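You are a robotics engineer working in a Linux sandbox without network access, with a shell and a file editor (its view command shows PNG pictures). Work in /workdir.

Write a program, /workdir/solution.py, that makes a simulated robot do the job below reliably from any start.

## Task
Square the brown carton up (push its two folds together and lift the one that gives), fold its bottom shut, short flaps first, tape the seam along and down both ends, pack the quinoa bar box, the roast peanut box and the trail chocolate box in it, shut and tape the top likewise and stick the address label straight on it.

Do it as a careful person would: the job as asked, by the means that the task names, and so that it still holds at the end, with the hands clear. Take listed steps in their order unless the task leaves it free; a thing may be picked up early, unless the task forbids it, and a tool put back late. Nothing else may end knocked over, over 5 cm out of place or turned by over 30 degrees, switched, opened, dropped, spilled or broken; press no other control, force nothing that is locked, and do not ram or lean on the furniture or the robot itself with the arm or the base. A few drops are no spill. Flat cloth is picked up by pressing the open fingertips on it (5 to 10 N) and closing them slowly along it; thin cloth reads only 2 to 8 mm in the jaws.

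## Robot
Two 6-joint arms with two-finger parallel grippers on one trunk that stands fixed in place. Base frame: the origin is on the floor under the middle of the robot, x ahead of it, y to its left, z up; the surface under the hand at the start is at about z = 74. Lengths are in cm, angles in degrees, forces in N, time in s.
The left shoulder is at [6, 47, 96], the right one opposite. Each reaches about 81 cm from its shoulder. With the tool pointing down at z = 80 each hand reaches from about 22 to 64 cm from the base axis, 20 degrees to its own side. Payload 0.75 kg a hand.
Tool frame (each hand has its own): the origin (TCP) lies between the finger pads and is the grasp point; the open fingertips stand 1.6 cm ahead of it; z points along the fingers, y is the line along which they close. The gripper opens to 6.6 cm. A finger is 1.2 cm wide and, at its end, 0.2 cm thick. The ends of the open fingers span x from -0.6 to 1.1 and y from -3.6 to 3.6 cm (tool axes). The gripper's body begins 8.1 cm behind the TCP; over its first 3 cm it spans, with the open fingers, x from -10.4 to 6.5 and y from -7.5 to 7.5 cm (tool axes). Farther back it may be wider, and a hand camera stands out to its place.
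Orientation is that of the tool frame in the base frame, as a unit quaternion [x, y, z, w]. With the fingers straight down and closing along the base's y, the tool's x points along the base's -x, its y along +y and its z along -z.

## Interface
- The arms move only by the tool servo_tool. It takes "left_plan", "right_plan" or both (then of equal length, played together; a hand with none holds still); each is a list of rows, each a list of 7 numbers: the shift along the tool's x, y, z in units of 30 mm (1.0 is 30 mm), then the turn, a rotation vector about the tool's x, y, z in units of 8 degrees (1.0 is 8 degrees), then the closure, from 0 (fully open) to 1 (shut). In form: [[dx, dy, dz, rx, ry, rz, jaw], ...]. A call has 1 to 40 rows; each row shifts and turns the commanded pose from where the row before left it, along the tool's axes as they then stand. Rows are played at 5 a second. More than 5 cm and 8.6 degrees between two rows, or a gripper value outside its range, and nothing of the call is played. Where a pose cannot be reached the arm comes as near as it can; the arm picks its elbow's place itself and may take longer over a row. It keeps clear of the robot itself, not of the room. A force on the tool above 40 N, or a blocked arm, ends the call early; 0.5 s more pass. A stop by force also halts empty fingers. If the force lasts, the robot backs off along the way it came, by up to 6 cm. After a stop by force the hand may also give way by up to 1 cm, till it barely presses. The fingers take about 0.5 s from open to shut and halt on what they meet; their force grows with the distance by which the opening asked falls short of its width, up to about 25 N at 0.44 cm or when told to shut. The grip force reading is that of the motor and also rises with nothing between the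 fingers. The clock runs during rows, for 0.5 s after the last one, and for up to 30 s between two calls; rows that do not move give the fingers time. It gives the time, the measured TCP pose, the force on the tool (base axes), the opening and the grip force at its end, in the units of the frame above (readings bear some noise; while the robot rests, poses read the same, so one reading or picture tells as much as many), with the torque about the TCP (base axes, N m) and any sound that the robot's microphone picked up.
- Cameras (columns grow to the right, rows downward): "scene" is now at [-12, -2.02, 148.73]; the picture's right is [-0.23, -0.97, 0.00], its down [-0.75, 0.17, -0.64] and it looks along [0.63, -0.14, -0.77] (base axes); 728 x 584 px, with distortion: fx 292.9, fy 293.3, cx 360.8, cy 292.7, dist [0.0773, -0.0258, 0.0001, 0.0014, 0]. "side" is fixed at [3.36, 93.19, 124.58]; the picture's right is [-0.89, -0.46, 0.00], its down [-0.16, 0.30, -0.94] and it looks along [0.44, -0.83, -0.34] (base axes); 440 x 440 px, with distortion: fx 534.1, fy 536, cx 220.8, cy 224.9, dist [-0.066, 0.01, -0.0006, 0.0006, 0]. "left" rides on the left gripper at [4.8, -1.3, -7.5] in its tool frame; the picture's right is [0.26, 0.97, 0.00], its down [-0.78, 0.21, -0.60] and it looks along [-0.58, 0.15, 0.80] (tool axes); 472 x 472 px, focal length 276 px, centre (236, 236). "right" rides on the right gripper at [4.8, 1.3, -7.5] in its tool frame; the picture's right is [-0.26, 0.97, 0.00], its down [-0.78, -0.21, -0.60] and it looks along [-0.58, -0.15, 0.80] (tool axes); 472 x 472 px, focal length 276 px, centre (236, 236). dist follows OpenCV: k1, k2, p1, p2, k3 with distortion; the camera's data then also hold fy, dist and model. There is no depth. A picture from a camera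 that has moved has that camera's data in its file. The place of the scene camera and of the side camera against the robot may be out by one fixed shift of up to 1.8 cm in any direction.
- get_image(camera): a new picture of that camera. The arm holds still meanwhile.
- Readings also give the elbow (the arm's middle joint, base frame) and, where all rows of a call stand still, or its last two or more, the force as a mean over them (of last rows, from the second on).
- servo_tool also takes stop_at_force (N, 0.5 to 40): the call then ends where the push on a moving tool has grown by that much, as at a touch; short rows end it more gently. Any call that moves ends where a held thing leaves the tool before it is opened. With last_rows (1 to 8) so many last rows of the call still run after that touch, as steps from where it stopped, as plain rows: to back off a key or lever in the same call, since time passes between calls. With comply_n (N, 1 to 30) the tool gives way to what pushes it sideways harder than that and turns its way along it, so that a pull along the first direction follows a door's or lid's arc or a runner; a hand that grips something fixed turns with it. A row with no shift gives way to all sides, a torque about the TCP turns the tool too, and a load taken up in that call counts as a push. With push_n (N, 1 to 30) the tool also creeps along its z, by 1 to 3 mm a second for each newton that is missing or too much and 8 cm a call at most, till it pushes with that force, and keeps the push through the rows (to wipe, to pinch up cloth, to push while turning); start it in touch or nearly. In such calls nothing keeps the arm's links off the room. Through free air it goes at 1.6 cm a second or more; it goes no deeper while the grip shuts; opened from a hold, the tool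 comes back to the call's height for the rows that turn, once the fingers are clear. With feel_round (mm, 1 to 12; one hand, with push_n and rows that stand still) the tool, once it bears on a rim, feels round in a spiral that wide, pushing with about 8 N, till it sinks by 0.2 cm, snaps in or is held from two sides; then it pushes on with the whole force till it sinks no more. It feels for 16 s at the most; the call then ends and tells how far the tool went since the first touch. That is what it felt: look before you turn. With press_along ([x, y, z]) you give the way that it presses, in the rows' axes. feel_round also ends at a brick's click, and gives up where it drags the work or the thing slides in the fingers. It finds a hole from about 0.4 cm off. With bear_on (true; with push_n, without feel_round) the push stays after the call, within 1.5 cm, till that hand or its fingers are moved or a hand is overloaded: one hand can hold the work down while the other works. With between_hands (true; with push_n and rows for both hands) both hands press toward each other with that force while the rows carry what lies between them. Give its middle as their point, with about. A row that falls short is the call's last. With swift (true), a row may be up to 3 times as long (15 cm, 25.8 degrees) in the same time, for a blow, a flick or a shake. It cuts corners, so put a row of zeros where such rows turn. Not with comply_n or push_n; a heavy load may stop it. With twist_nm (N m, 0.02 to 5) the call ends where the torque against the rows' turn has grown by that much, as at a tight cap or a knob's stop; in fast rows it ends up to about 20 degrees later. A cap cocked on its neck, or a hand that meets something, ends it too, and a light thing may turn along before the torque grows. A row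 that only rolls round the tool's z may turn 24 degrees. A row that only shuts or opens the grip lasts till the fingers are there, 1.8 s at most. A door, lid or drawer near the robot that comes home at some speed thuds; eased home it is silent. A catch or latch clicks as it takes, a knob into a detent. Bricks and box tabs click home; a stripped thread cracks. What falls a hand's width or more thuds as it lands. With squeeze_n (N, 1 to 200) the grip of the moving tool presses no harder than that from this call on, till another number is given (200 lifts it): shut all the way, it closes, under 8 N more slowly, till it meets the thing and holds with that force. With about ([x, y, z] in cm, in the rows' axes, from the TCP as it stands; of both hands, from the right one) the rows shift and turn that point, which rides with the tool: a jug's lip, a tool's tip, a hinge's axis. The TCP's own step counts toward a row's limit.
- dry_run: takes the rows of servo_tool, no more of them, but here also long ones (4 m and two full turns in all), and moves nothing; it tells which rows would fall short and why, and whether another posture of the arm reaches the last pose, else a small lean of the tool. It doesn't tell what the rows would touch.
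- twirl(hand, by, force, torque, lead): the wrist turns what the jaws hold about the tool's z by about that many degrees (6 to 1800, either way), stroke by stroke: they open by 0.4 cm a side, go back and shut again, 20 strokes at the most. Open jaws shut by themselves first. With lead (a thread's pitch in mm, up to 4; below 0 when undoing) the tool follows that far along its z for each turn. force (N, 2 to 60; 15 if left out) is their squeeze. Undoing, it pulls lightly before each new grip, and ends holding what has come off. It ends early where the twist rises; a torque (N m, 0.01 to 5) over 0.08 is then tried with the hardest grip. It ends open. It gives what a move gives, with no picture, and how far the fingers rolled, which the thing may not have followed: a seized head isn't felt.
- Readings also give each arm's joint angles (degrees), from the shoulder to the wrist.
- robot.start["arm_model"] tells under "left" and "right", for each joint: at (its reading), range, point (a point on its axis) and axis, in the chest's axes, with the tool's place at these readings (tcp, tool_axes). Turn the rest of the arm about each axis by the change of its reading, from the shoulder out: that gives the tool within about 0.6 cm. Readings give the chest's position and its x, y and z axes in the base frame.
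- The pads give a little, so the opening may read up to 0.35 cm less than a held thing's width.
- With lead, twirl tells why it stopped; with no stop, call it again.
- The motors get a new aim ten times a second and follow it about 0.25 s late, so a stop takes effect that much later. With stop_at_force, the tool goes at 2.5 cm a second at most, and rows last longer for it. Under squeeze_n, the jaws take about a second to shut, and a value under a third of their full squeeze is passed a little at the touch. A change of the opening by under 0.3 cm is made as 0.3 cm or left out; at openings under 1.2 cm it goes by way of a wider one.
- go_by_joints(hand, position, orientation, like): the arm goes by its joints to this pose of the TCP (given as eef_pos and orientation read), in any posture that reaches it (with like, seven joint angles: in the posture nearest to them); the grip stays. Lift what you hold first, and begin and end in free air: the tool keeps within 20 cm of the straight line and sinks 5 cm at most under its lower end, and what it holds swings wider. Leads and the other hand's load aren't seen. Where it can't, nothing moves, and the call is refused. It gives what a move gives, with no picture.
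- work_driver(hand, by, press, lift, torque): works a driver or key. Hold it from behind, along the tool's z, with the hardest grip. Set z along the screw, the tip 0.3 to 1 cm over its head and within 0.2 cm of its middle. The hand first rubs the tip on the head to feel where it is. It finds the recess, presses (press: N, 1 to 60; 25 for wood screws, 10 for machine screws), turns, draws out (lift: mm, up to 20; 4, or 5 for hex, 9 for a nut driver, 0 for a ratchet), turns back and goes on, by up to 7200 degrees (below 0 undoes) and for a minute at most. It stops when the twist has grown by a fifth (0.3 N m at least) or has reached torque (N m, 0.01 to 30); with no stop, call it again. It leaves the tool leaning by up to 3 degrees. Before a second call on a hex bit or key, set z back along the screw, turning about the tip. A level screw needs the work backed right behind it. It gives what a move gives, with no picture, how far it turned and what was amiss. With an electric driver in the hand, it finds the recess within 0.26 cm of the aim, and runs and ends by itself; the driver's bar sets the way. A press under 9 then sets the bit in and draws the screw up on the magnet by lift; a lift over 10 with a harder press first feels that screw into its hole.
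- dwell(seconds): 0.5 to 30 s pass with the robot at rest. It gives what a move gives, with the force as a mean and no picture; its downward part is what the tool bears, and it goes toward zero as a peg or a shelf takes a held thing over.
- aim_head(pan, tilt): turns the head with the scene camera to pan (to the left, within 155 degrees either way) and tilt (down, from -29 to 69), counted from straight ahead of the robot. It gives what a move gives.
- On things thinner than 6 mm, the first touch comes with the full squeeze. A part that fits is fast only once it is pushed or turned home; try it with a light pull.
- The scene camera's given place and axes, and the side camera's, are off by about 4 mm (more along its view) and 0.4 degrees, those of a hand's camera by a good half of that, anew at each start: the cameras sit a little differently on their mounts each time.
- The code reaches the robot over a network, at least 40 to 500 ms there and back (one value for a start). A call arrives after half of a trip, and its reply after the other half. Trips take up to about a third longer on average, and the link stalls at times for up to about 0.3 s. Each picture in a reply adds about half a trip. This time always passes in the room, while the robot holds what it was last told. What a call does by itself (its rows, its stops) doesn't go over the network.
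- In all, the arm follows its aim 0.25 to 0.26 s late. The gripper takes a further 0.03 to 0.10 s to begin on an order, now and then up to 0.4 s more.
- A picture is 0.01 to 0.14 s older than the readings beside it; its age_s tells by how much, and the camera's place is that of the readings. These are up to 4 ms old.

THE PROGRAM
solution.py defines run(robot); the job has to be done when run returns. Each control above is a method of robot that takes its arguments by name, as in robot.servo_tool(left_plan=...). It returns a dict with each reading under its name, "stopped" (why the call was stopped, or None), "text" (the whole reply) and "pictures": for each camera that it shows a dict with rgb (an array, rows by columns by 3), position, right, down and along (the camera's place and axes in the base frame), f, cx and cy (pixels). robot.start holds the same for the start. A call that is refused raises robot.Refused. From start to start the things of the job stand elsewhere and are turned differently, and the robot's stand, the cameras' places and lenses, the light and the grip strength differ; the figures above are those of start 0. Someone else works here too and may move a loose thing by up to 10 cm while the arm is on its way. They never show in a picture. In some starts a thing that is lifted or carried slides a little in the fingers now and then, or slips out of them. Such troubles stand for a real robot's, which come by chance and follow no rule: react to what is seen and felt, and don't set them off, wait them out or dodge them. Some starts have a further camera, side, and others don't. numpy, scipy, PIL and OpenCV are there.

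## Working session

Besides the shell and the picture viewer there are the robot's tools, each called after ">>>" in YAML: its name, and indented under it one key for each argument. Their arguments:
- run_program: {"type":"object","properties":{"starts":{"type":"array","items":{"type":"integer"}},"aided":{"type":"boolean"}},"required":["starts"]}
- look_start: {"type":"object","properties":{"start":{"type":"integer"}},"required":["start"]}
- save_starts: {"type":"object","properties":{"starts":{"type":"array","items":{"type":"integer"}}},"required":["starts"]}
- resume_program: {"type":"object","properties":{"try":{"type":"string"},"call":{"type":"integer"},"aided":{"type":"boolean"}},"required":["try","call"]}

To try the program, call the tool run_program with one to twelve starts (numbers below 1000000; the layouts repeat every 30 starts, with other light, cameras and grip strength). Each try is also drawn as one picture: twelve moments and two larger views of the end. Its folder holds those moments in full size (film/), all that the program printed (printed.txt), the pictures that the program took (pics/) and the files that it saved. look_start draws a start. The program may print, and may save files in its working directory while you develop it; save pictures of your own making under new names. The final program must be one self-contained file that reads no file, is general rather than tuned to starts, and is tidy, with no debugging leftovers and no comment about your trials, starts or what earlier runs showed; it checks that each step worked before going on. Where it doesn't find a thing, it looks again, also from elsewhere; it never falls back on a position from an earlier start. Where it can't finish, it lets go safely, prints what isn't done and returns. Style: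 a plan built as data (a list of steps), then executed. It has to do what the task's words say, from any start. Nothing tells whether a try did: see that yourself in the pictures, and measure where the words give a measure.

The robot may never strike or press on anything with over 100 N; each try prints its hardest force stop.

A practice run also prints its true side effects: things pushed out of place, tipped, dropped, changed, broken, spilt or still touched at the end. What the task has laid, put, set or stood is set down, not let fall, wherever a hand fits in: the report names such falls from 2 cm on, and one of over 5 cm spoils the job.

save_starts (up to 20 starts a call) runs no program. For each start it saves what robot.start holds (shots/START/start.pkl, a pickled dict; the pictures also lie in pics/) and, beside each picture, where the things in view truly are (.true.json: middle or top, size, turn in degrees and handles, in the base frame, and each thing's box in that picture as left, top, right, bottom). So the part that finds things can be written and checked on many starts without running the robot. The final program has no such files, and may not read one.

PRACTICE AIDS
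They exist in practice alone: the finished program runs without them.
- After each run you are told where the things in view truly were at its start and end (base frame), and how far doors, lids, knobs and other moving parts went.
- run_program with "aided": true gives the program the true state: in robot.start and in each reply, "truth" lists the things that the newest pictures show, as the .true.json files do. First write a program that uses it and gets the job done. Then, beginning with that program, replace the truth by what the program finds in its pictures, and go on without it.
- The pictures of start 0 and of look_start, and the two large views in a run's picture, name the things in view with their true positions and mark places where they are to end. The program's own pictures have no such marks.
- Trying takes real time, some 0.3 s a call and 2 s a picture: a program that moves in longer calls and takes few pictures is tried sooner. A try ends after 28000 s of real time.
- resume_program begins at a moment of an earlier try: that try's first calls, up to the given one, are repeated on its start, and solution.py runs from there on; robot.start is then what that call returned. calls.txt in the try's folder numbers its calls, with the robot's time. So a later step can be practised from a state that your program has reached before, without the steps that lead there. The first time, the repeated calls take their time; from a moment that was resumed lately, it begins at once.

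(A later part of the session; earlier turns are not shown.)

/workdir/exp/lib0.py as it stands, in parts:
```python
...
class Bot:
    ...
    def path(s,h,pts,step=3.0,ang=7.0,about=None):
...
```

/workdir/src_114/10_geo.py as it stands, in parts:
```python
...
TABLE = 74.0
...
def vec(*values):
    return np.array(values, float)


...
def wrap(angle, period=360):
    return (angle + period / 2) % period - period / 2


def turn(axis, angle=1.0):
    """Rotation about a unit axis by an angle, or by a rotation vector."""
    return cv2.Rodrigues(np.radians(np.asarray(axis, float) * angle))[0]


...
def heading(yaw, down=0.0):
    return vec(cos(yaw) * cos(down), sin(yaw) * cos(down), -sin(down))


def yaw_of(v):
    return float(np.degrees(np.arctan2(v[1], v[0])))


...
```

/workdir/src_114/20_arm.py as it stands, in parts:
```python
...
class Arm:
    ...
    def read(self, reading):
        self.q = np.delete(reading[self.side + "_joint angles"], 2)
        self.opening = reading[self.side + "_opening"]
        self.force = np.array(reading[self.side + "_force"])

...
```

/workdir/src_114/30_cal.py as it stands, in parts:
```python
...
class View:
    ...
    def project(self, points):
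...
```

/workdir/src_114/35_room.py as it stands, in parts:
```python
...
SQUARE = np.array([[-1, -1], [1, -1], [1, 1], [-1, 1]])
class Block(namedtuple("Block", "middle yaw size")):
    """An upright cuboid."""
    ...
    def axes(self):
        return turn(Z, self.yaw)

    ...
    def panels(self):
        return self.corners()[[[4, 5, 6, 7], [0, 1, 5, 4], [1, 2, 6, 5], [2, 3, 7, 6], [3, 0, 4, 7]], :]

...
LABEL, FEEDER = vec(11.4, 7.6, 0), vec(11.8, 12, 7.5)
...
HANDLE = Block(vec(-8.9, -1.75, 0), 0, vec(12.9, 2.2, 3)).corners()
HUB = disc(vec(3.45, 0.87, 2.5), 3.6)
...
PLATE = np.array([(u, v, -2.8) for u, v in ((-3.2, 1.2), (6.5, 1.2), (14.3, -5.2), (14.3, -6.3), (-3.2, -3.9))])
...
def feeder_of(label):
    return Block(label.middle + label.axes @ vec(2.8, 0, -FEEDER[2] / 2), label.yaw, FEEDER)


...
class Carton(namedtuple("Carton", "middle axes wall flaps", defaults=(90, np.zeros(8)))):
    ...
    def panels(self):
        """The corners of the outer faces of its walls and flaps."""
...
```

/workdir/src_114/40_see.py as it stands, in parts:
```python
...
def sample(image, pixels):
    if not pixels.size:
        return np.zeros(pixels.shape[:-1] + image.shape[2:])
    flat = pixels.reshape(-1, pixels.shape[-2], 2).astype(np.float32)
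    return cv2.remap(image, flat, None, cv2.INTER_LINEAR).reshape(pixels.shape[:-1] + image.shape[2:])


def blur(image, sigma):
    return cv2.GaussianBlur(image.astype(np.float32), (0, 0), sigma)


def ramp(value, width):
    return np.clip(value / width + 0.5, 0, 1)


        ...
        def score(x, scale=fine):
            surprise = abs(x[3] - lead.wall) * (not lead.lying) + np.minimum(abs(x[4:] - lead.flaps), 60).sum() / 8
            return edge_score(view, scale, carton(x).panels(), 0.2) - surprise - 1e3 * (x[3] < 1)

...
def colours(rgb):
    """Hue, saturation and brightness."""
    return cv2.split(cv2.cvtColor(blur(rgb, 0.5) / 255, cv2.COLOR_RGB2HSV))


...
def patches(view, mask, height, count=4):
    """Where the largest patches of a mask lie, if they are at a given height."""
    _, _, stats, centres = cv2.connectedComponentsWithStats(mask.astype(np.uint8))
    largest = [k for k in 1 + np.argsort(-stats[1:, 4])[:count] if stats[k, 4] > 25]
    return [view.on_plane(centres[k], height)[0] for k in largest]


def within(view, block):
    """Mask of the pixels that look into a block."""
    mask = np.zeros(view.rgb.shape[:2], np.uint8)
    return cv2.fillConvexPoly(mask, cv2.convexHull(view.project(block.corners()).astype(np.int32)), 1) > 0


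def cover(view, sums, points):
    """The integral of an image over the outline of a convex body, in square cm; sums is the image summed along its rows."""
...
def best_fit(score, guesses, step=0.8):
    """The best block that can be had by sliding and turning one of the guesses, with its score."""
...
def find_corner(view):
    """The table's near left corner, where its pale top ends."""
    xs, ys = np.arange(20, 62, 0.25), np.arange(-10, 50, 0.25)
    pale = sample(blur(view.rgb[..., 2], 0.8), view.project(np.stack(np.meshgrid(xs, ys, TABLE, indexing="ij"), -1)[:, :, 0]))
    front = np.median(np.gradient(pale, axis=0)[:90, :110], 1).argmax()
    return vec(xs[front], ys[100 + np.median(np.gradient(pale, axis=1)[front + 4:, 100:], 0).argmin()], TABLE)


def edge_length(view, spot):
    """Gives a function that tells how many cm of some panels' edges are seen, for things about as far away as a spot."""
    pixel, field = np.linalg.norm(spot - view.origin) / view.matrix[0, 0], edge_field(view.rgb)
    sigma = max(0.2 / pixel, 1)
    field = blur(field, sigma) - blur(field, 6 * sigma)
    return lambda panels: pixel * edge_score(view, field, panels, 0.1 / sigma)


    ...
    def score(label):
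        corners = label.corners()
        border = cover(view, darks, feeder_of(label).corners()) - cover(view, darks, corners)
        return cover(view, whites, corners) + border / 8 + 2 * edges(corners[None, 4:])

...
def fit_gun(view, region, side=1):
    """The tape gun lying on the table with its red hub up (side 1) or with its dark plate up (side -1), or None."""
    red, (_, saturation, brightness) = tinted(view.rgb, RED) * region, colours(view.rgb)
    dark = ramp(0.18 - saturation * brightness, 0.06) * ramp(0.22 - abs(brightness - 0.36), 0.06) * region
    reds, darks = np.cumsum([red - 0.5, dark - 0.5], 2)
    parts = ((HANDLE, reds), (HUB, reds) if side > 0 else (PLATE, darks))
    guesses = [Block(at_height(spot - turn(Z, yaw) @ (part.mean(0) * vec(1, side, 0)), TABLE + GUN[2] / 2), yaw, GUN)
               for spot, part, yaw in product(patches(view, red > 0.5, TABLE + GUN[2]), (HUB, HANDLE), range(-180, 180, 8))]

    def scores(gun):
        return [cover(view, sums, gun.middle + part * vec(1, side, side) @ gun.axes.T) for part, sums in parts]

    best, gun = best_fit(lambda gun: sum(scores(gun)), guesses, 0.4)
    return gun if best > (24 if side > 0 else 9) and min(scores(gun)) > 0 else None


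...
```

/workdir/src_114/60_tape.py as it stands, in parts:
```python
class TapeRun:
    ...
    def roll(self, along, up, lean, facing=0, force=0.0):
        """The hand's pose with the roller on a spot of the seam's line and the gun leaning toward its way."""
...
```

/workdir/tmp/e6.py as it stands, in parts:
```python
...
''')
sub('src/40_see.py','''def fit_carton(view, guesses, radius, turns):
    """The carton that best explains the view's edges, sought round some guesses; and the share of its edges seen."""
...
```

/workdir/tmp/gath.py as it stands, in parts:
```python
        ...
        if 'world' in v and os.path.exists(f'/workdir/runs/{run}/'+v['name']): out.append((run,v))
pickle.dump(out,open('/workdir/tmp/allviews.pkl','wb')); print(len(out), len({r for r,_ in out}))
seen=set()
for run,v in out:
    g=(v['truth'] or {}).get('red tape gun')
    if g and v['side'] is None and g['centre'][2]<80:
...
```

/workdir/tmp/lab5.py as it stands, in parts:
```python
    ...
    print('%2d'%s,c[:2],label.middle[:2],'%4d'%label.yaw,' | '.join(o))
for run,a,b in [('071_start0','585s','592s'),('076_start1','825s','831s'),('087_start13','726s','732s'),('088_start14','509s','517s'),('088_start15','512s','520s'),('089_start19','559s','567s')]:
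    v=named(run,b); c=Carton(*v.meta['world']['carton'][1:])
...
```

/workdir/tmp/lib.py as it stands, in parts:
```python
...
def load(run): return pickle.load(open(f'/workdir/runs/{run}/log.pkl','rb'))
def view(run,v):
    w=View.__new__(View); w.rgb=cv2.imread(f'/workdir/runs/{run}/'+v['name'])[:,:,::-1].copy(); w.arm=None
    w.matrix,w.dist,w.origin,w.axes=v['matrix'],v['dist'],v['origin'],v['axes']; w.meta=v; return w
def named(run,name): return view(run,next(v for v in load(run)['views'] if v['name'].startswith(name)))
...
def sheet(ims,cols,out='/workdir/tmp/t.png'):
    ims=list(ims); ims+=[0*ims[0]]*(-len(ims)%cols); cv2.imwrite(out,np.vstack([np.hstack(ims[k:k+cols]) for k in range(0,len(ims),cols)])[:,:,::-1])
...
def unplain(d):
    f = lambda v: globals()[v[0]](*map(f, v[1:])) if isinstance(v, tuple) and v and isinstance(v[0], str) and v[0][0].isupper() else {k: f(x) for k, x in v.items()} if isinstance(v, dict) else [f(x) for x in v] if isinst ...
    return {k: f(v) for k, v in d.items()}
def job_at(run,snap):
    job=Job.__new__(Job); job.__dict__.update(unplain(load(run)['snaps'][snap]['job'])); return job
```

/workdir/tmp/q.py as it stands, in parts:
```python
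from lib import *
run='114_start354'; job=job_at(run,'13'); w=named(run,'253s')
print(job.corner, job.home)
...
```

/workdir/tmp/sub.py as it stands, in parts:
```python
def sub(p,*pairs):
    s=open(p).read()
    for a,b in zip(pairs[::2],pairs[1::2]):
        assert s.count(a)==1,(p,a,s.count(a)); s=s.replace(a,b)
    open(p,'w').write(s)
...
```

```bash
cd /workdir && python3 - <<'E'
import sys; sys.path.insert(0,'tmp')
from sub import sub
sub('src/40_see.py','''    reds, darks = np.cumsum([red - 0.5, dark - 0.5], 2)
    parts = ((HANDLE, reds), (HUB, reds) if side > 0 else (PLATE, darks))
''','''    reds, darks, partly_red = np.cumsum([red - 0.5, dark - 0.5, red - 0.3], 2)      # the rest of the gun may hide half of its handle
    parts = ((HANDLE, partly_red), (HUB, reds) if side > 0 else (PLATE, darks))
''','''    best, gun = best_fit(lambda gun: sum(scores(gun)), guesses, 0.4)
    return gun if best > (24 if side > 0 else 9) and min(scores(gun)) > 0 else None
''','''    _, gun = best_fit(lambda gun: scores(gun).sum(), guesses, 0.4)
    return gun if gun and (scores(gun) > (1, 7)).all() else None
''','''        return [cover(view, sums, gun.middle + part * vec(1, side, side) @ gun.axes.T) for part, sums in parts]
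''','''        return np.array([cover(view, sums, gun.middle + part * vec(1, side, side) @ gun.axes.T) for part, sums in parts])
''')
E
cat > tmp/tgun.py <<'E'
from lib import *
import lib
V=pickle.load(open('/workdir/tmp/allviews.pkl','rb'))
bf=best_fit; last=[None]
def bf2(score,*a):
    r=bf(score,*a); S=[c.cell_contents for c in score.__closure__][0]; last[0]=r[1] and S(r[1]); return r
lib.best_fit=bf2
pick=[(r,v) for r,v in V if (r,v['name']) in (('084_start13','324s.png'),('087_start13','385strouble.png'),('113_start63','490strouble.png'),('114_start354','253s.png'),('114_start354','259r.png'),('065_start0','257sshut.png'),('084_start13','342strouble.png'))]
seen=set()
for r,v in V:
    if r.startswith('114') and v['step'].split()[0] in('1','14') and v['side'] is None and (r,v['step']) not in seen: seen.add((r,v['step'])); pick.append((r,v))
    if r.startswith('114') and v['step'].split()[0] in('13',) and v['side']=='right' and (r,v['step']) not in seen: seen.add((r,v['step'])); pick.append((r,v))
for r,v in pick:
    w=view(r,v); c=v['world']['corner']; c=find_corner(w) if c is None else c
    region = within(w, Block(c + vec(32, -70, 2), 0, vec(64, 96, 4))); g=(v['truth'] or {}).get('red tape gun'); o=''
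    for side in (1,-1):
        f=fit_gun(w,region,side); o+=' | %s %s'%(last[0], '-' if f is None else (f.middle-(g['centre'] if g else 0), round(wrap(f.yaw-(yaw_of(vec(*g['centre'])-g['handles'][0])-10.55*side if g else 0)))))
    print(r,v['name'],o.replace('array',''))
E
python3 tmp/tgun.py
```

```text
065_start0 257sshut.png  | [-3.9  8.5] - | [ 4.  13.4] (([-0.9, -2.3, -2. ]), -167)
084_start13 324s.png  | [0.7 2.1] - | [10.3 23.6] (([-0.2, -0. ,  0.2]), -2)
084_start13 342strouble.png  | [-4.2 -5.9] - | [  3.9 -15.8] -
087_start13 385strouble.png  | [23.7 -6. ] - | [32.  15.5] (([ 0.2, -0.8,  0.1]), -7)
113_start63 490strouble.png  | [19.2 11.6] (([-0.4, -0.4,  0. ]), 0) | [ 19.7 -26.4] -
114_start354 253s.png  | [ 3.8 -8.1] - | [ 4.2 24.9] (([ 65.4, -45.8,  76.9]), 151)
114_start354 259r.png  | [ 0.5 -6.1] - | [ 3.7 26.2] (([ 65.5, -45.7,  76.9]), 151)
114_start301 029s.png  | [38.3 10.2] (([-0. ,  0.5,  0. ]), 0) | [ 38.4 -29.2] -
114_start301 241r.png  | [24.2 -5.3] - | [ 23.7 -18.2] -
114_start301 295s.png  | [38.2  9.8] (([-0. ,  0.6,  0. ]), 1) | [ 38.3 -29. ] -
114_start309 029s.png  | [35.8 11.7] (([-0.2, -0.2,  0. ]), 0) | [ 35.9 -31.3] -
114_start309 250r.png  | [23.8  0. ] - | [23.9  0. ] -
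114_start309 305s.png  | [35.5 11.3] (([-0.2, -0.2,  0. ]), 0) | [ 35.7 -31.2] -
114_start310 029s.png  | [32.2 11.7] (([ 0.7, -0.1,  0. ]), 0) | [6.6 0.4] -
114_start310 275r.png  | [26.3 19.6] (([ 61.1, -60. ,  76.9]), 3) | [26.3 -0.5] -
114_start310 341s.png  | [33.3 11.5] (([ 0.7, -0. ,  0. ]), 0) | [8.5 0.3] -
114_start318 029s.png  | [37.7 13. ] (([0.9, 0.8, 0. ]), 1) | [ 37.8 -31.1] -
114_start318 232r.png  | [16.  -0.2] - | [13.6 -3.1] -
114_start318 285s.png  | [37.3 12.8] (([0.9, 0.8, 0. ]), 1) | [ 37.3 -31. ] -
114_start319 029s.png  | [38.4 11.8] (([-0.2, -0.3,  0. ]), 0) | [4.  5.2] -
114_start319 244r.png  | [22.8 -1.4] - | [24.8 -9.7] -
114_start319 305s.png  | [38.1 10.9] (([-0.2, -0.3,  0. ]), 0) | [4.5 5.3] -
114_start320 029s.png  | [26.6  9.1] (([ 65.9, -54.9,  76.9]), -7) | [ 26.6 -28. ] -
114_start320 243r.png  | [24.  18.9] (([ 66.1, -55. ,  76.9]), 9) | [10.4 24. ] (([ 73. , -42.9,  76.9]), 88)
114_start320 297s.png  | [30.2  9. ] (([ 67. , -54.4,  76.9]), 9) | [ 30.3 -27.6] -
114_start344 029s.png  | [34.7 10.9] (([0.9, 0.2, 0. ]), 0) | [ 34.7 -29.5] -
114_start344 255r.png  | [24.5  1.9] - | [20.  -2.4] -
114_start344 308s.png  | [34.8 10.9] (([0.9, 0.2, 0. ]), 0) | [ 34.9 -29.3] -
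114_start354 029s.png  | [33.5 10.8] (([0.9, 0.5, 0. ]), 1) | [5.3 2.8] -
114_start354 236r.png  | [24.9 18.2] (([ 56.5, -55.7,  76.9]), 11) | [24.9  0.1] -
114_start373 029s.png  | [32.9 10.2] (([ 67.5, -66.9,  76.9]), 0) | [ 19.  -12.6] -
114_start373 341r.png  | [25.3 19.2] (([ 67.5, -66.7,  76.9]), 1) | [25.1 -7.6] -
114_start373 396s.png  | [32.6  9.7] (([ 68.8, -66.8,  76.9]), 0) | [ 19.8 -13.1] -
114_start375 029s.png  | [32.4 11.2] (([0.9, 0.8, 0. ]), 1) | [ 32.3 -29.4] -
114_start375 234r.png  | [20. 20.] (([ 55.4, -53. ,  76.9]), 8) | [20.3  0. ] -
114_start375 287s.png  | [32.5  9.8] (([ 65.2, -51.1,  76.9]), 16) | [6.3 7.4] (([ 72.7, -63.6,  76.9]), -78)
114_start72 029s.png  | [31.7 10.8] (([ 0.5, -0. ,  0. ]), 0) | [ 15.6 -11.5] -
114_start72 244r.png  | [26.1 19.4] (([ 63.2, -60.3,  76.9]), 3) | [25.3 -2.1] -
114_start72 298s.png  | [33.2 11. ] (([0.4, 0.1, 0. ]), 0) | [14.5 -7.7] -
114_start73 029s.png  | [31.3  9.5] (([ 67.5, -66.6,  76.9]), 0) | [ 31.3 -27.2] -
114_start73 252r.png  | [24.8 19.2] (([ 67.4, -66.7,  76.9]), 1) | [21.4 -4.8] -
114_start73 307s.png  | [31.5  9.1] (([ 68.6, -66.4,  76.9]), 1) | [ 31.5 -27. ] -
```

```bash
cd /workdir && python3 tmp/tile.py tmp/a.png 3 1 runs/114_start309/250r.png runs/114_start301/241r.png runs/114_start310/275r.png; cat tmp/tile.py
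```

```text
(472, 1416, 3)
import cv2,sys,numpy as np,os
# usage: tile.py out cols scale file[:rot][@x0,y0,x1,y1] ...
out,cols,sc=sys.argv[1],int(sys.argv[2]),float(sys.argv[3]); ims=[]
for a in sys.argv[4:]:
    crop=None; rot=0
    if '@' in a: a,c=a.split('@'); crop=[int(x) for x in c.split(',')]
    if ':' in a: a,r=a.split(':'); rot=int(r)
    im=cv2.imread(a)
    if im is None: print('missing',a); continue
    if crop: im=im[crop[1]:crop[3],crop[0]:crop[2]]
    im=np.ascontiguousarray(np.rot90(im,rot//90))
    im=cv2.resize(im,None,fx=sc,fy=sc,interpolation=cv2.INTER_CUBIC if sc>1 else cv2.INTER_AREA)
    cv2.putText(im,os.path.basename(a)[:-4],(3,14),0,0.5,(0,0,0),3); cv2.putText(im,os.path.basename(a)[:-4],(3,14),0,0.5,(0,255,255),1)
    ims.append(im)
H=max(i.shape[0] for i in ims); W=max(i.shape[1] for i in ims)
rows=(len(ims)+cols-1)//cols; g=np.zeros((H*rows,W*cols,3),np.uint8)
for k,im in enumerate(ims): g[k//cols*H:k//cols*H+im.shape[0],k%cols*W:k%cols*W+im.shape[1]]=im
cv2.imwrite(out,g); print(g.shape)
```

View /workdir/tmp/a.png

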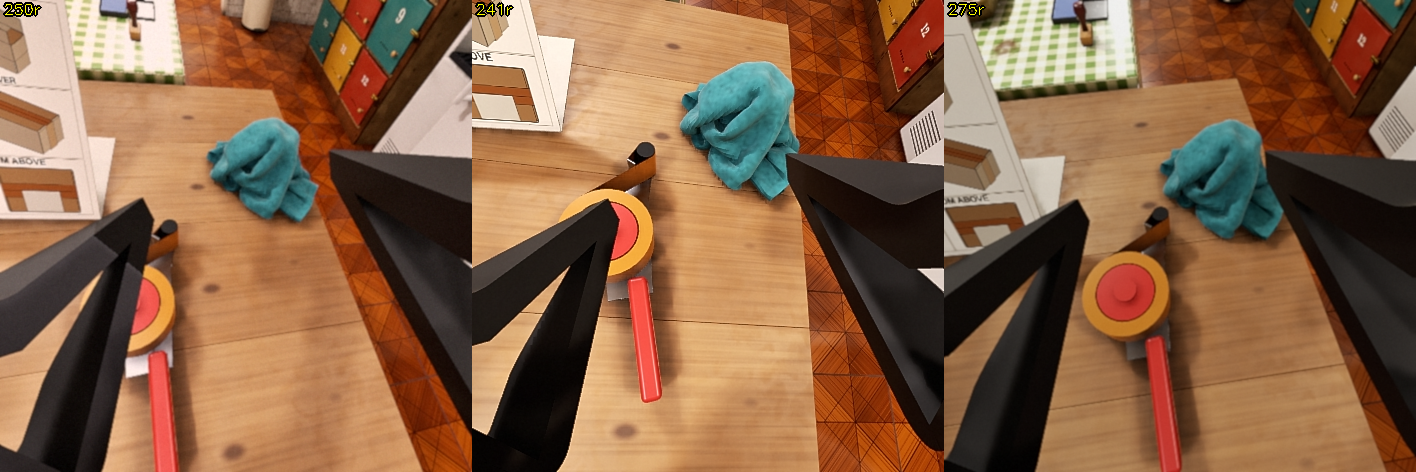

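```bash
cd /workdir && python3 - <<'E'
import sys; sys.path.insert(0,'tmp')
from sub import sub
sub('src/40_see.py','(scores(gun) > (1, 7))','(scores(gun) > (1, 6))')
E
cat > tmp/q.py <<'E'
from lib import *
ims=[]
for run,name in (('114_start73','559s'),('114_start354','029s'),('114_start373','029s'),('114_start73','029s')):
    job=job_at(run,'5'); w=named(run,name)
    region=within(w, Block(job.corner + vec(26, -30, FEEDER[2]), 0, vec(30, 36, 0)))
    _, saturation, brightness = colours(w.rgb)
    brightness = brightness / (brightness * region).max(initial=0.5)
    white, dark = ramp(0.2 - saturation, 0.06) * ramp(brightness - 0.78, 0.1), ramp(0.65 - brightness, 0.2)
    w2=np.dstack([white,dark,region*0.5])*255
    ims+=[cv2.resize(i[215:335,255:395].astype(np.uint8),None,fx=2.6,fy=2.6,interpolation=cv2.INTER_NEAREST) for i in (w.rgb,w2)]
sheet(ims,4)
w=named('114_start73','559s'); print(w.rgb[310,320:400:4].T)
w=named('114_start373','406s'); print(w.rgb[275,300:390:3].T); print(w.rgb[245:275:2,360].T)
E
python3 tmp/q.py
```

```text
[[255 255 253 255 250 255 255 255 255 250 252 252 255 253 255 255 255 225 222 206]
 [255 255 252 255 253 255 255 254 255 253 251 251 255 254 255 255 255 164 160 144]
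 [253 253 248 250 206 203 200 198 200 188 236 240 240 235 237 243 221 107 101  90]]
[[255 255 208 207 255 255 255 255 255 255 254 253 255 252 254 255 254 252 254 255 255 255 255 255 250 254 250 255 255 252]
 [248 239 186 204 253 255 255 255 255 255 254 253 255 253 254 255 255 252 254 255 254 255 255 255 230 231 228 232 235 229]
 [214 205 167 205 213 223 224 224 224 225 224 225 231 225 227 229 226 223 227 231 226 228 232 218 182 180 173 177 180 174]]
[[253 221 223 217 255 255 254 253 255 254 251 253 255 255 255]
 [224 190 192 188 255 255 254 253 255 252 252 252 255 255 254]
 [189 155 156 159 255 245 232 229 231 231 226 228 232 234 229]]
```

View /workdir/tmp/t.png

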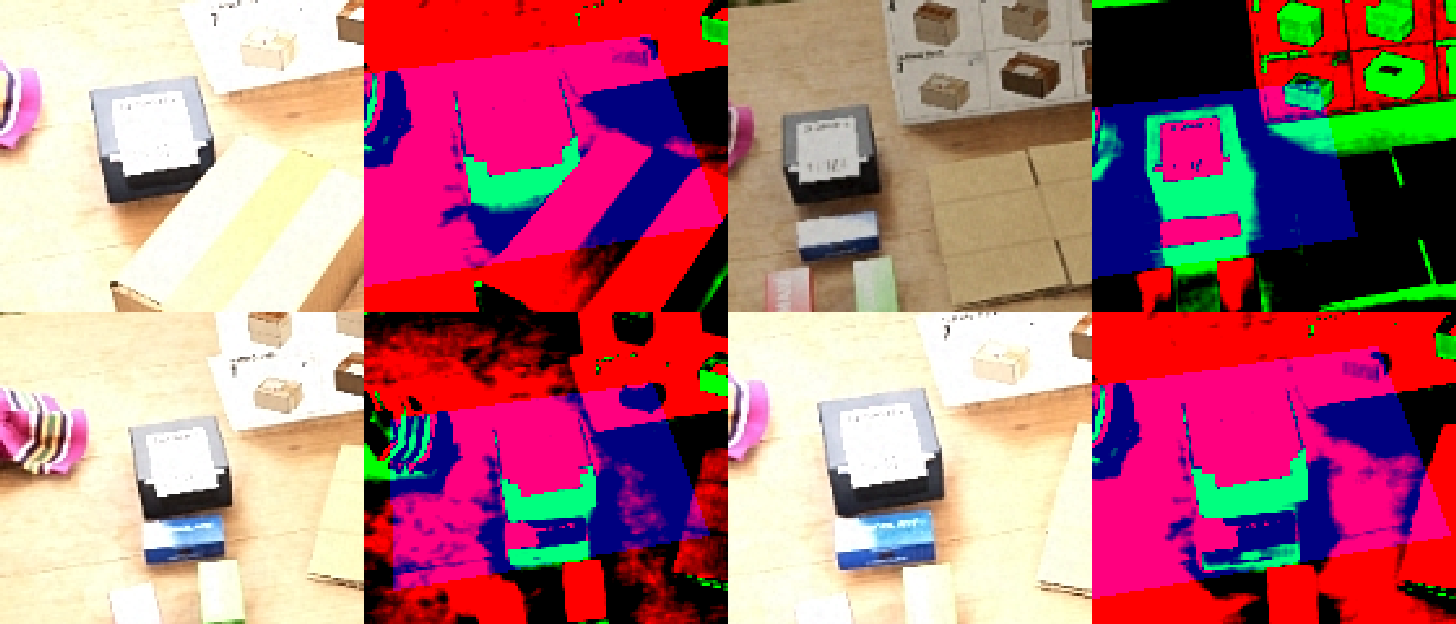

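```bash
cd /workdir && cat > tmp/tlab.py <<'E'
from lib import *
import lib
V=pickle.load(open('/workdir/tmp/allviews.pkl','rb'))
INFO=[None]
def fit_label(view, region):
    pale, saturation = blur(view.rgb[..., 2], 0.8) + 1, colours(view.rgb)[1]
    white = ramp(pale / cv2.dilate(blur(pale, 1.5), np.ones((21, 21))) - 0.88, 0.1) * ramp(0.2 - saturation, 0.06)
    dark = (1 - white) * ramp(15 + pale - blur(view.rgb[..., 0], 0.8), 10)
    spots = patches(view, (blur(white, 2) > 0.6) & region, TABLE + FEEDER[2], 6)
    INFO[0]=None,white,dark
    if not spots:
        return None
    whites, darks, edges = np.cumsum(white - 0.5, 1), np.cumsum(dark, 1), edge_length(view, spots[0])

    def scores(label):
        corners = label.corners()
        border = cover(view, darks, feeder_of(label).corners()) - cover(view, darks, corners)
        return vec(cover(view, whites, corners) , border / 8 , 2 * edges(corners[None, 4:]))

    best, label = best_fit(lambda l: scores(l).sum(), [Block(spot - back * heading(yaw), yaw, LABEL) for spot, back, yaw in product(spots, (0, 2), range(-60, 61, 10))])
    INFO[0]=scores(label),white,dark
    return label
byrun={}
for r,v in V:
    if v['side'] is None and v['step'].split()[0] in ('1','26') and 'trouble' not in v['name']: byrun.setdefault(r,[]).append(v)
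done=set(); ims=[]
for r in sorted(byrun)[::-1]:
    s=r.split('start')[1]; vs=byrun[r]; a=[v for v in vs if v['step'].startswith('1 ')][:1]; b=[v for v in vs if v['step'].startswith('26')]
    if s in done or len(b)<3: continue
    done.add(s); o=r
    for v,gain in [(v,1) for v in a+[b[0],b[-2],b[-1]]]+([(b[0],1.12),(b[-1],1.12)] if s in('73','320','309') else []):
        w=view(r,v); w.rgb=(w.rgb*gain).clip(0,255).astype(np.uint8); c=b[0]['world']['corner']; lab=unplain(b[-1]['world'])['things']['label']
        f=fit_label(w, within(w, Block(c + vec(26, -30, FEEDER[2]), 0, vec(30, 36, 0))))
        o+=' | '+('-' if f is None else '%2.0f %2.0f %2.0f d%.1f/%.0f'%(*INFO[0][0],np.linalg.norm(f.middle-lab.middle),f.yaw-lab.yaw))
        if s in('73','320','354'): ims+=[cv2.resize(i[215:335,255:395].astype(np.uint8),None,fx=1.3,fy=1.3,interpolation=cv2.INTER_NEAREST) for i in (w.rgb,np.dstack([*INFO[0][1:],0*INFO[0][1]])*255)]
    print(o,flush=True)
sheet(ims,8)
E
time python3 tmp/tlab.py
```

```text
Traceback (most recent call last):
  File "/workdir/tmp/tlab.py", line 25, in <module>
    if v['side'] is None and v['step'].split()[0] in ('1','26') and 'trouble' not in v['name']: byrun.setdefault(r,[]).append(v)
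                             ~~~~~~~~~~~~~~~~~^^^
IndexError: list index out of range

real	0m1.659s
user	0m1.703s
sys	0m0.096s
```

View /workdir/tmp/t.png

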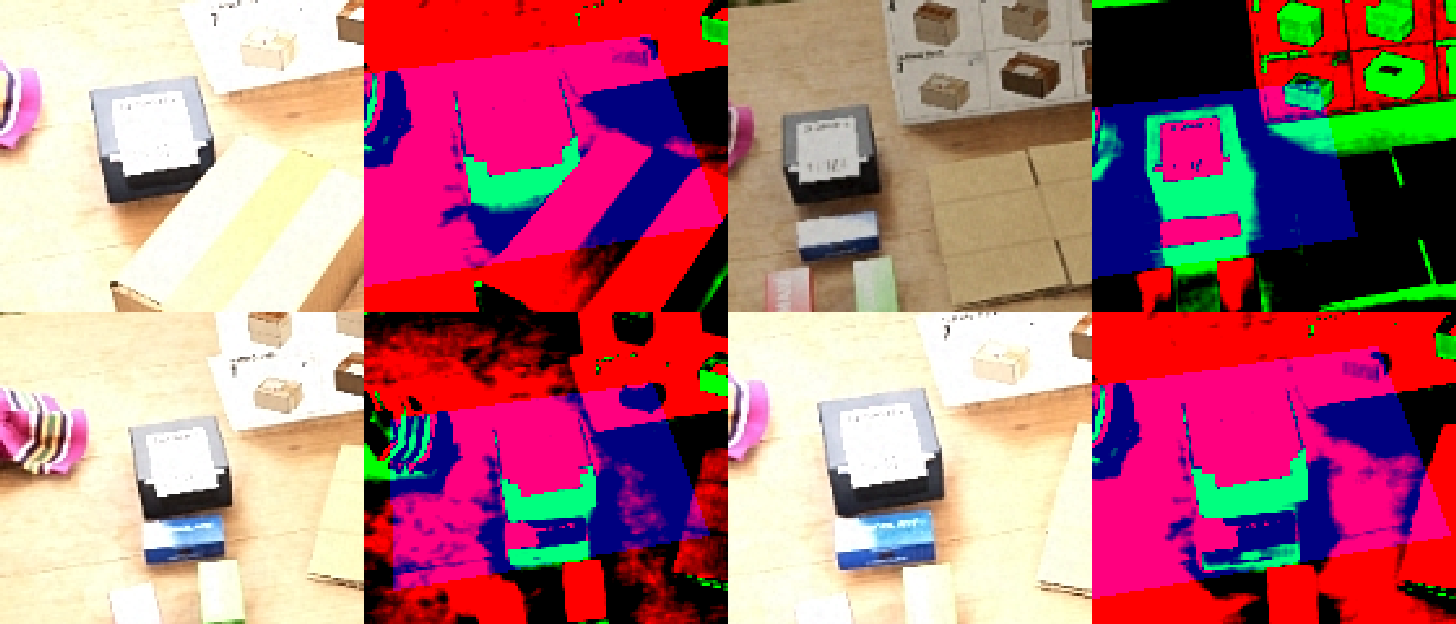

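```bash
cd /workdir && sed -i "s/v\['step'\].split()\[0\] in ('1','26')/v['step'][:2] in ('1 ','26')/" tmp/tlab.py && time python3 tmp/tlab.py
```

```text
114_start73 | 32  0 11 d24.8/-25 | 28  2 -2 d12.8/-27 | 28  2 -3 d12.7/-27 | 28  2 -2 d12.9/-27 | 20  0  6 d21.9/-44 | 26  5 -3 d5.4/-65
114_start72 | 24 11 21 d0.1/0 | 24 11 21 d0.0/0 | -1 12 12 d4.1/-21 | 25  0 27 d24.2/-48
114_start375 | 20 10 22 d0.0/0 | 20 10 22 d0.0/0 |  8  2 11 d17.3/1 | 22  0 28 d23.7/-50
114_start344 | 16 10 21 d0.0/-0 | 16  8 21 d0.0/0 | -1  1  7 d18.8/-2 | 17  0 29 d22.1/-41
114_start320 | 30  9 21 d0.1/1 | 30  9 21 d0.1/1 | 28  7 22 d4.1/-89 | 26  5 21 d3.0/1 | 30  0 -3 d14.8/-8 | 33  0 -5 d15.3/15
114_start319 | 16 10 25 d0.0/0 | 16 10 25 d0.0/0 | -11  9 25 d2.9/-1 | 20  0 26 d19.1/-50
114_start318 | 14 10 24 d0.1/0 | 14  9 24 d0.1/-0 |  8  2  9 d16.4/6 | 16  0 26 d20.8/-41
114_start310 | 13 10 25 d0.0/0 | 13 10 25 d0.0/-0 | -6  2 17 d17.5/71 | 15  0 30 d22.1/-58
114_start309 | 32 -0  6 d18.5/1 | 16  0  2 d13.4/-25 | 14 10 -0 d7.9/47 | 34  0  9 d17.1/-24 | 24  3  1 d2.8/22 | 19  0 18 d24.6/-26
114_start301 | 22  9 20 d0.0/0 | 22  9 20 d0.0/-0 | 11  0 13 d17.6/-2 | 26  0 22 d16.3/-53
106_start86 | 14 10 24 d0.0/1 | 14 10 24 d0.0/1 | -6 12 10 d2.8/-10 | 17  0 30 d23.7/-43
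106_start85 | 24 11 23 d0.0/-0 | 24 11 24 d0.0/-0 |  6  1 10 d16.0/1 | 26  0 28 d22.1/-45
106_start79 | 23 10 24 d0.1/-0 | 22 10 24 d0.1/-0 |  7  8 27 d2.9/-2 | 27  0 23 d20.0/-51
106_start78 | 27 11 26 d0.0/-0 | 27 10 25 d0.1/-0 |  1  9 12 d7.3/-18 | 24  0 24 d21.2/-41
106_start67 | 21 13 32 d0.0/-0 | 21 13 32 d0.0/0 |  9 12 10 d3.6/22 | 24  0 26 d26.8/-7
106_start66 | 26 12 24 d0.1/-1 | 26 12 24 d0.1/-0 | -3 11 22 d4.5/90 | 25  0 19 d20.5/-14
106_start65 | 25 10 25 d0.0/-0 | 25 10 26 d0.0/0 | -2 13  8 d4.9/76 | 25  0 22 d16.2/-44
106_start61 | 18 12 22 d0.1/-0 | 18 12 23 d0.0/0 | 12  8 11 d13.9/-18 | 20  1 25 d15.7/-51
106_start60 | 19 11 24 d0.1/0 | 19 11 24 d0.0/0 | -7 10 20 d4.5/89 | 23  0 26 d21.1/-10
097_start54 | 21 10 20 d0.0/-0 | 21 10 20 d0.0/-0 | -2 13  7 d4.3/-82 | 23  0 25 d23.8/-45
097_start53 | 19  4 24 d0.0/-0 | 19  4 25 d0.0/-0 | -8  9 10 d2.1/-13 | 19  0 30 d24.6/-42
097_start52 | 18  9 22 d0.0/0 | 18  8 22 d0.0/0 |  5  1 14 d15.9/0 | 20  0 27 d23.4/-38
097_start51 | 17 10 23 d0.0/0 | 18 10 24 d0.1/0 |  3  2 11 d16.0/3 | 18  0 30 d24.1/-37
097_start49 | 23 11 27 d0.1/0 | 23 11 27 d0.1/-0 | 10  8 27 d3.1/0 | 21  0 27 d20.2/-47
097_start40 | 25 11 24 d0.1/0 | 25 11 24 d0.0/0 | -10 12 17 d5.8/-30 | 27  0 30 d21.9/-60
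097_start39 | 24  8 21 d0.1/0 | 24  8 21 d0.0/-0 | -12  7 15 d3.3/-3 | 28  0 21 d17.4/-26
097_start38 | 28 12 21 d0.2/0 | 28 11 21 d0.2/0 |  1 12 18 d2.9/6 | 29  0 22 d27.1/-22
097_start34 | 15  9 24 d0.1/1 | 15  9 24 d0.0/1 |  3  1 13 d15.3/9 | 17  0 30 d22.2/-36
097_start32 | 19 10 23 d0.0/0 | 19 10 23 d0.0/0 | -10 12 15 d5.3/-28 | 21  0 29 d22.9/-62
096_start18 | 23 10 22 d0.0/-0 |  9  3  9 d16.6/6 | 25  0 25 d21.6/-42
089_start20 | 23 10 25 d0.0/0 | 23 10 25 d0.0/-0 | -5 12 11 d5.2/-98 | 20  0 25 d23.5/-52
089_start19 | 15 10 29 d0.0/0 | 15 10 29 d0.0/0 | -14  8 25 d3.1/2 | 15  0 29 d16.6/-57
089_start17 | 26 10 21 d0.1/-1 | 26  9 21 d0.1/-1 | -8  6  9 d9.4/26 | 27  0 23 d15.8/-38
089_start16 | 21 12 29 d0.1/-0 | 22 12 29 d0.1/-0 | -12 12 15 d4.8/2 | 23  0 28 d23.2/-28
088_start15 | 24  9 20 d23.3/48 | 24  9 19 d23.3/48 | 27  0 24 d0.1/0 | 27  0 24 d0.1/0
088_start14 | 25 11 24 d0.0/0 | 25 10 24 d0.0/0 | -2  6  6 d16.1/27 | 26  0 24 d22.4/-42
087_start13 | 17  9 22 d0.0/-0 |  4  1 13 d16.0/4 | 20  1 24 d15.3/-36
real	1m6.337s
user	1m5.026s
sys	0m1.319s
```

View /workdir/tmp/t.png

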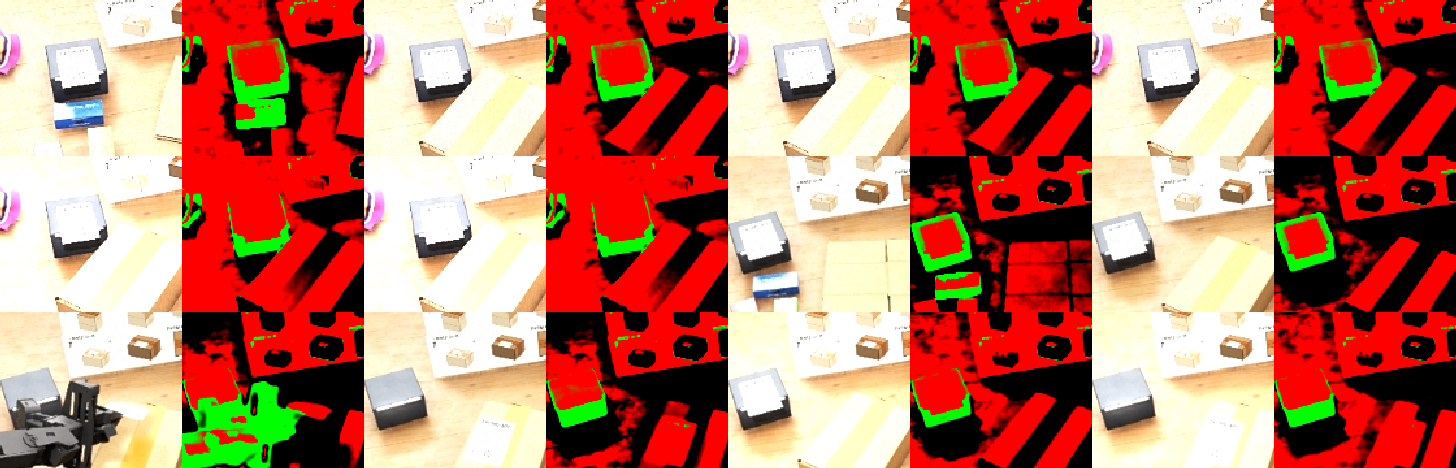

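```bash
cd /workdir && python3 - <<'E'
import re
s=open('tmp/tlab.py').read()
a=s.index('def fit_label'); b=s.index('byrun={}')
new='''def fit_label(view, around):
    light, outline = np.log(blur(view.rgb, 0.6) + 20), np.vstack(np.linspace(SQUARE, np.roll(SQUARE, 1, 0), 9)[1:-1])

    def framed(yaw, middles):
        inner, outer = (sample(light, view.project(middles[:, None] + outline * (LABEL[:2] / 2 + out) @ turn(Z, yaw).T[:2])) for out in (-0.7, 0.8))
        red, _, blue = (inner - outer).T
        return (ramp(blue - 0.05, 0.06) * ramp(0.1 + red - blue, 0.1) * ramp(inner.T[2] - 4.9, 0.2)).mean(0)

    spots = around + np.array([(x, y, 0) for x, y in product(np.arange(-17, 17, 0.7), repeat=2)])
    yaw = max(range(-60, 61, 6), key=lambda yaw: framed(yaw, spots).max())
    lead = Block(spots[framed(yaw, spots).argmax()], yaw, LABEL)
    edges = edge_length(view, lead.middle)
    best, label = best_fit(lambda label: edges(label.panels()[:1]), [lead], 0.4)
    INFO[0]=vec(100*framed(lead.yaw, lead.middle[None])[0],100*framed(label.yaw, label.middle[None])[0],2*best),
    return label
'''
s=s[:a]+new+s[b:]
s=s.replace("within(w, Block(c + vec(26, -30, FEEDER[2]), 0, vec(30, 36, 0)))","c + vec(26, -30, FEEDER[2])")
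s=re.sub(r"        if s in\('73','320','354'\).*\n","",s).replace('sheet(ims,8)','')
open('tmp/tlab.py','w').write(s)
E
time python3 tmp/tlab.py
```

```text
114_start73 | 95 94 17 d0.0/0 | 95 89 18 d0.0/0 | 94 88 18 d0.0/-0 | 93 90 18 d0.0/0 | 49 20 10 d2.2/1 | 49 20 10 d2.2/1
114_start72 | 100 98 21 d0.1/0 | 100 96 21 d0.0/0 | 61 51  7 d21.5/-8 | 52 41  2 d12.8/-75
114_start375 | 100 85 22 d0.1/0 | 98 78 22 d0.0/0 | 42 32 -4 d16.8/39 | 45  0 28 d23.7/-50
114_start344 | 93 68 22 d0.1/0 | 92 66 21 d0.1/0 | 60 55 11 d15.5/-1 | 50 38 -3 d14.6/54
114_start320 | 100 93 22 d0.0/0 | 99 82 21 d0.0/0 | 61 57 29 d16.0/-98 | 46 31 10 d10.0/-6 | 71 45 17 d0.1/0 | 45 21 19 d3.0/1
114_start319 | 95 77 25 d0.0/0 | 94 70 25 d0.0/0 | 49 36  7 d20.9/-22 | 53 37  8 d14.1/0
114_start318 | 100 99 24 d0.1/0 | 96 83 24 d0.1/0 | 44 36 -4 d15.7/64 | 46 40  2 d16.0/28
114_start310 | 100 92 25 d0.0/0 | 100 86 25 d0.0/0 | 47 44 -3 d16.7/-12 | 55 50  7 d14.5/11
114_start309 | 95 74 17 d0.1/0 | 92 72 17 d0.1/0 | 56 36  4 d17.2/4 | 44 22 19 d3.1/2 | 47 21 12 d0.2/-0 | 46 24 17 d3.1/2
114_start301 | 98 79 20 d0.1/-0 | 97 75 21 d0.1/-1 | 63 47 10 d13.4/-20 | 48 40  0 d14.9/18
106_start86 | 100 83 24 d0.0/1 | 95 78 24 d0.0/1 | 61 53 10 d18.7/-1 | 55 41 -2 d15.4/-6
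106_start85 | 100 100 23 d0.1/-0 | 100 100 24 d0.1/-0 | 62 45  6 d18.8/-1 | 52 40  0 d15.7/9
106_start79 | 95 79 25 d0.0/-0 | 95 77 24 d0.0/-0 | 51 36  6 d21.6/-28 | 49 22  1 d16.6/-1
106_start78 | 100 91 26 d0.0/-0 | 99 79 26 d0.0/-0 | 56 52  6 d12.6/-1 | 46 19 -6 d12.2/5
106_start67 | 92 81 32 d0.0/0 | 92 69 32 d0.0/0 | 59 43  6 d19.8/38 | 56 47  9 d9.9/1
106_start66 | 95 80 24 d0.0/-0 | 95 72 24 d0.0/-0 | 58 31  1 d9.9/21 | 53 39 21 d3.3/2
106_start65 | 100 94 25 d0.1/0 | 97 87 26 d0.1/0 | 61 49  5 d7.4/-18 | 53 26  4 d12.8/-38
106_start61 | 100 97 23 d0.1/0 | 100 96 23 d0.1/0 | 65 58 12 d14.0/-18 | 56 41  0 d17.9/-23
106_start60 | 93 83 24 d0.1/0 | 95 80 24 d0.1/0 | 56 48  3 d12.4/90 | 56 48  4 d12.2/88
097_start54 | 100 98 20 d0.2/-0 | 100 100 20 d0.2/0 | 55 35  5 d4.0/-17 | 49  0 25 d23.8/-45
097_start53 | 87 76 24 d0.0/-0 | 82 69 25 d0.0/-0 | 51 28  6 d17.7/-2 | 48 37  0 d16.3/12
097_start52 | 93 72 22 d0.0/0 | 92 68 22 d0.0/0 | 69 66  8 d19.2/1 | 47 48 -3 d21.3/70
097_start51 | 100 89 23 d0.1/0 | 99 81 24 d0.1/0 | 62 57  8 d17.0/6 | 52 48  2 d14.1/29
097_start49 | 98 75 27 d0.0/-0 | 96 71 28 d0.0/-0 | 53 44 -1 d21.1/-2 | 50 33  7 d14.2/-1
097_start40 | 100 98 24 d0.0/0 | 100 94 25 d0.0/0 | 60 45  1 d12.4/-36 | 56 25 20 d3.2/-1
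097_start39 | 96 70 21 d0.1/0 | 94 68 22 d0.1/0 | 51 29 -1 d17.5/-33 | 51 43  4 d10.7/5
097_start38 | 96 91 21 d0.1/0 | 95 84 21 d0.1/0 | 57 44  5 d17.4/-20 | 54 39 19 d3.0/-0
097_start34 | 97 73 24 d0.0/0 | 94 73 24 d0.0/0 | 45 34  7 d15.1/-11 | 46 43 -3 d15.0/55
097_start32 | 100 90 23 d0.0/0 | 100 79 23 d0.0/0 | 55 34 16 d7.9/-31 | 50 38  2 d14.8/-20
096_start18 | 100 94 22 d0.0/0 | 57 52  8 d12.2/-1 | 50 41  5 d11.2/11
089_start20 | 100 91 25 d0.2/0 | 100 79 26 d0.2/0 | 58 42 -3 d17.7/-57 | 49 33 -2 d16.9/2
089_start19 | 91 65 29 d0.0/0 | 92 65 29 d0.0/0 | 49 44  6 d18.0/-43 | 55 44  7 d14.1/1
089_start17 | 100 98 21 d0.1/-1 | 99 81 22 d0.1/-0 | 59 45  4 d14.3/66 | 53 34  8 d10.0/2
089_start16 | 96 74 30 d0.0/0 | 95 72 29 d0.0/0 | 55 60  5 d18.4/14 | 49 24  6 d13.2/23
088_start15 | 100 79 20 d23.3/48 | 99 73 20 d23.2/48 | 47 31  5 d14.6/45 | 48 41  0 d12.2/42
088_start14 | 100 80 24 d0.0/1 | 99 78 24 d0.0/0 | 67 55 10 d15.9/-1 | 50 44  5 d13.6/86
087_start13 | 100 91 23 d0.1/-0 | 64 41 14 d14.6/3 | 64 39 13 d14.7/2
real	0m34.573s
user	0m33.670s
sys	0m1.072s
```

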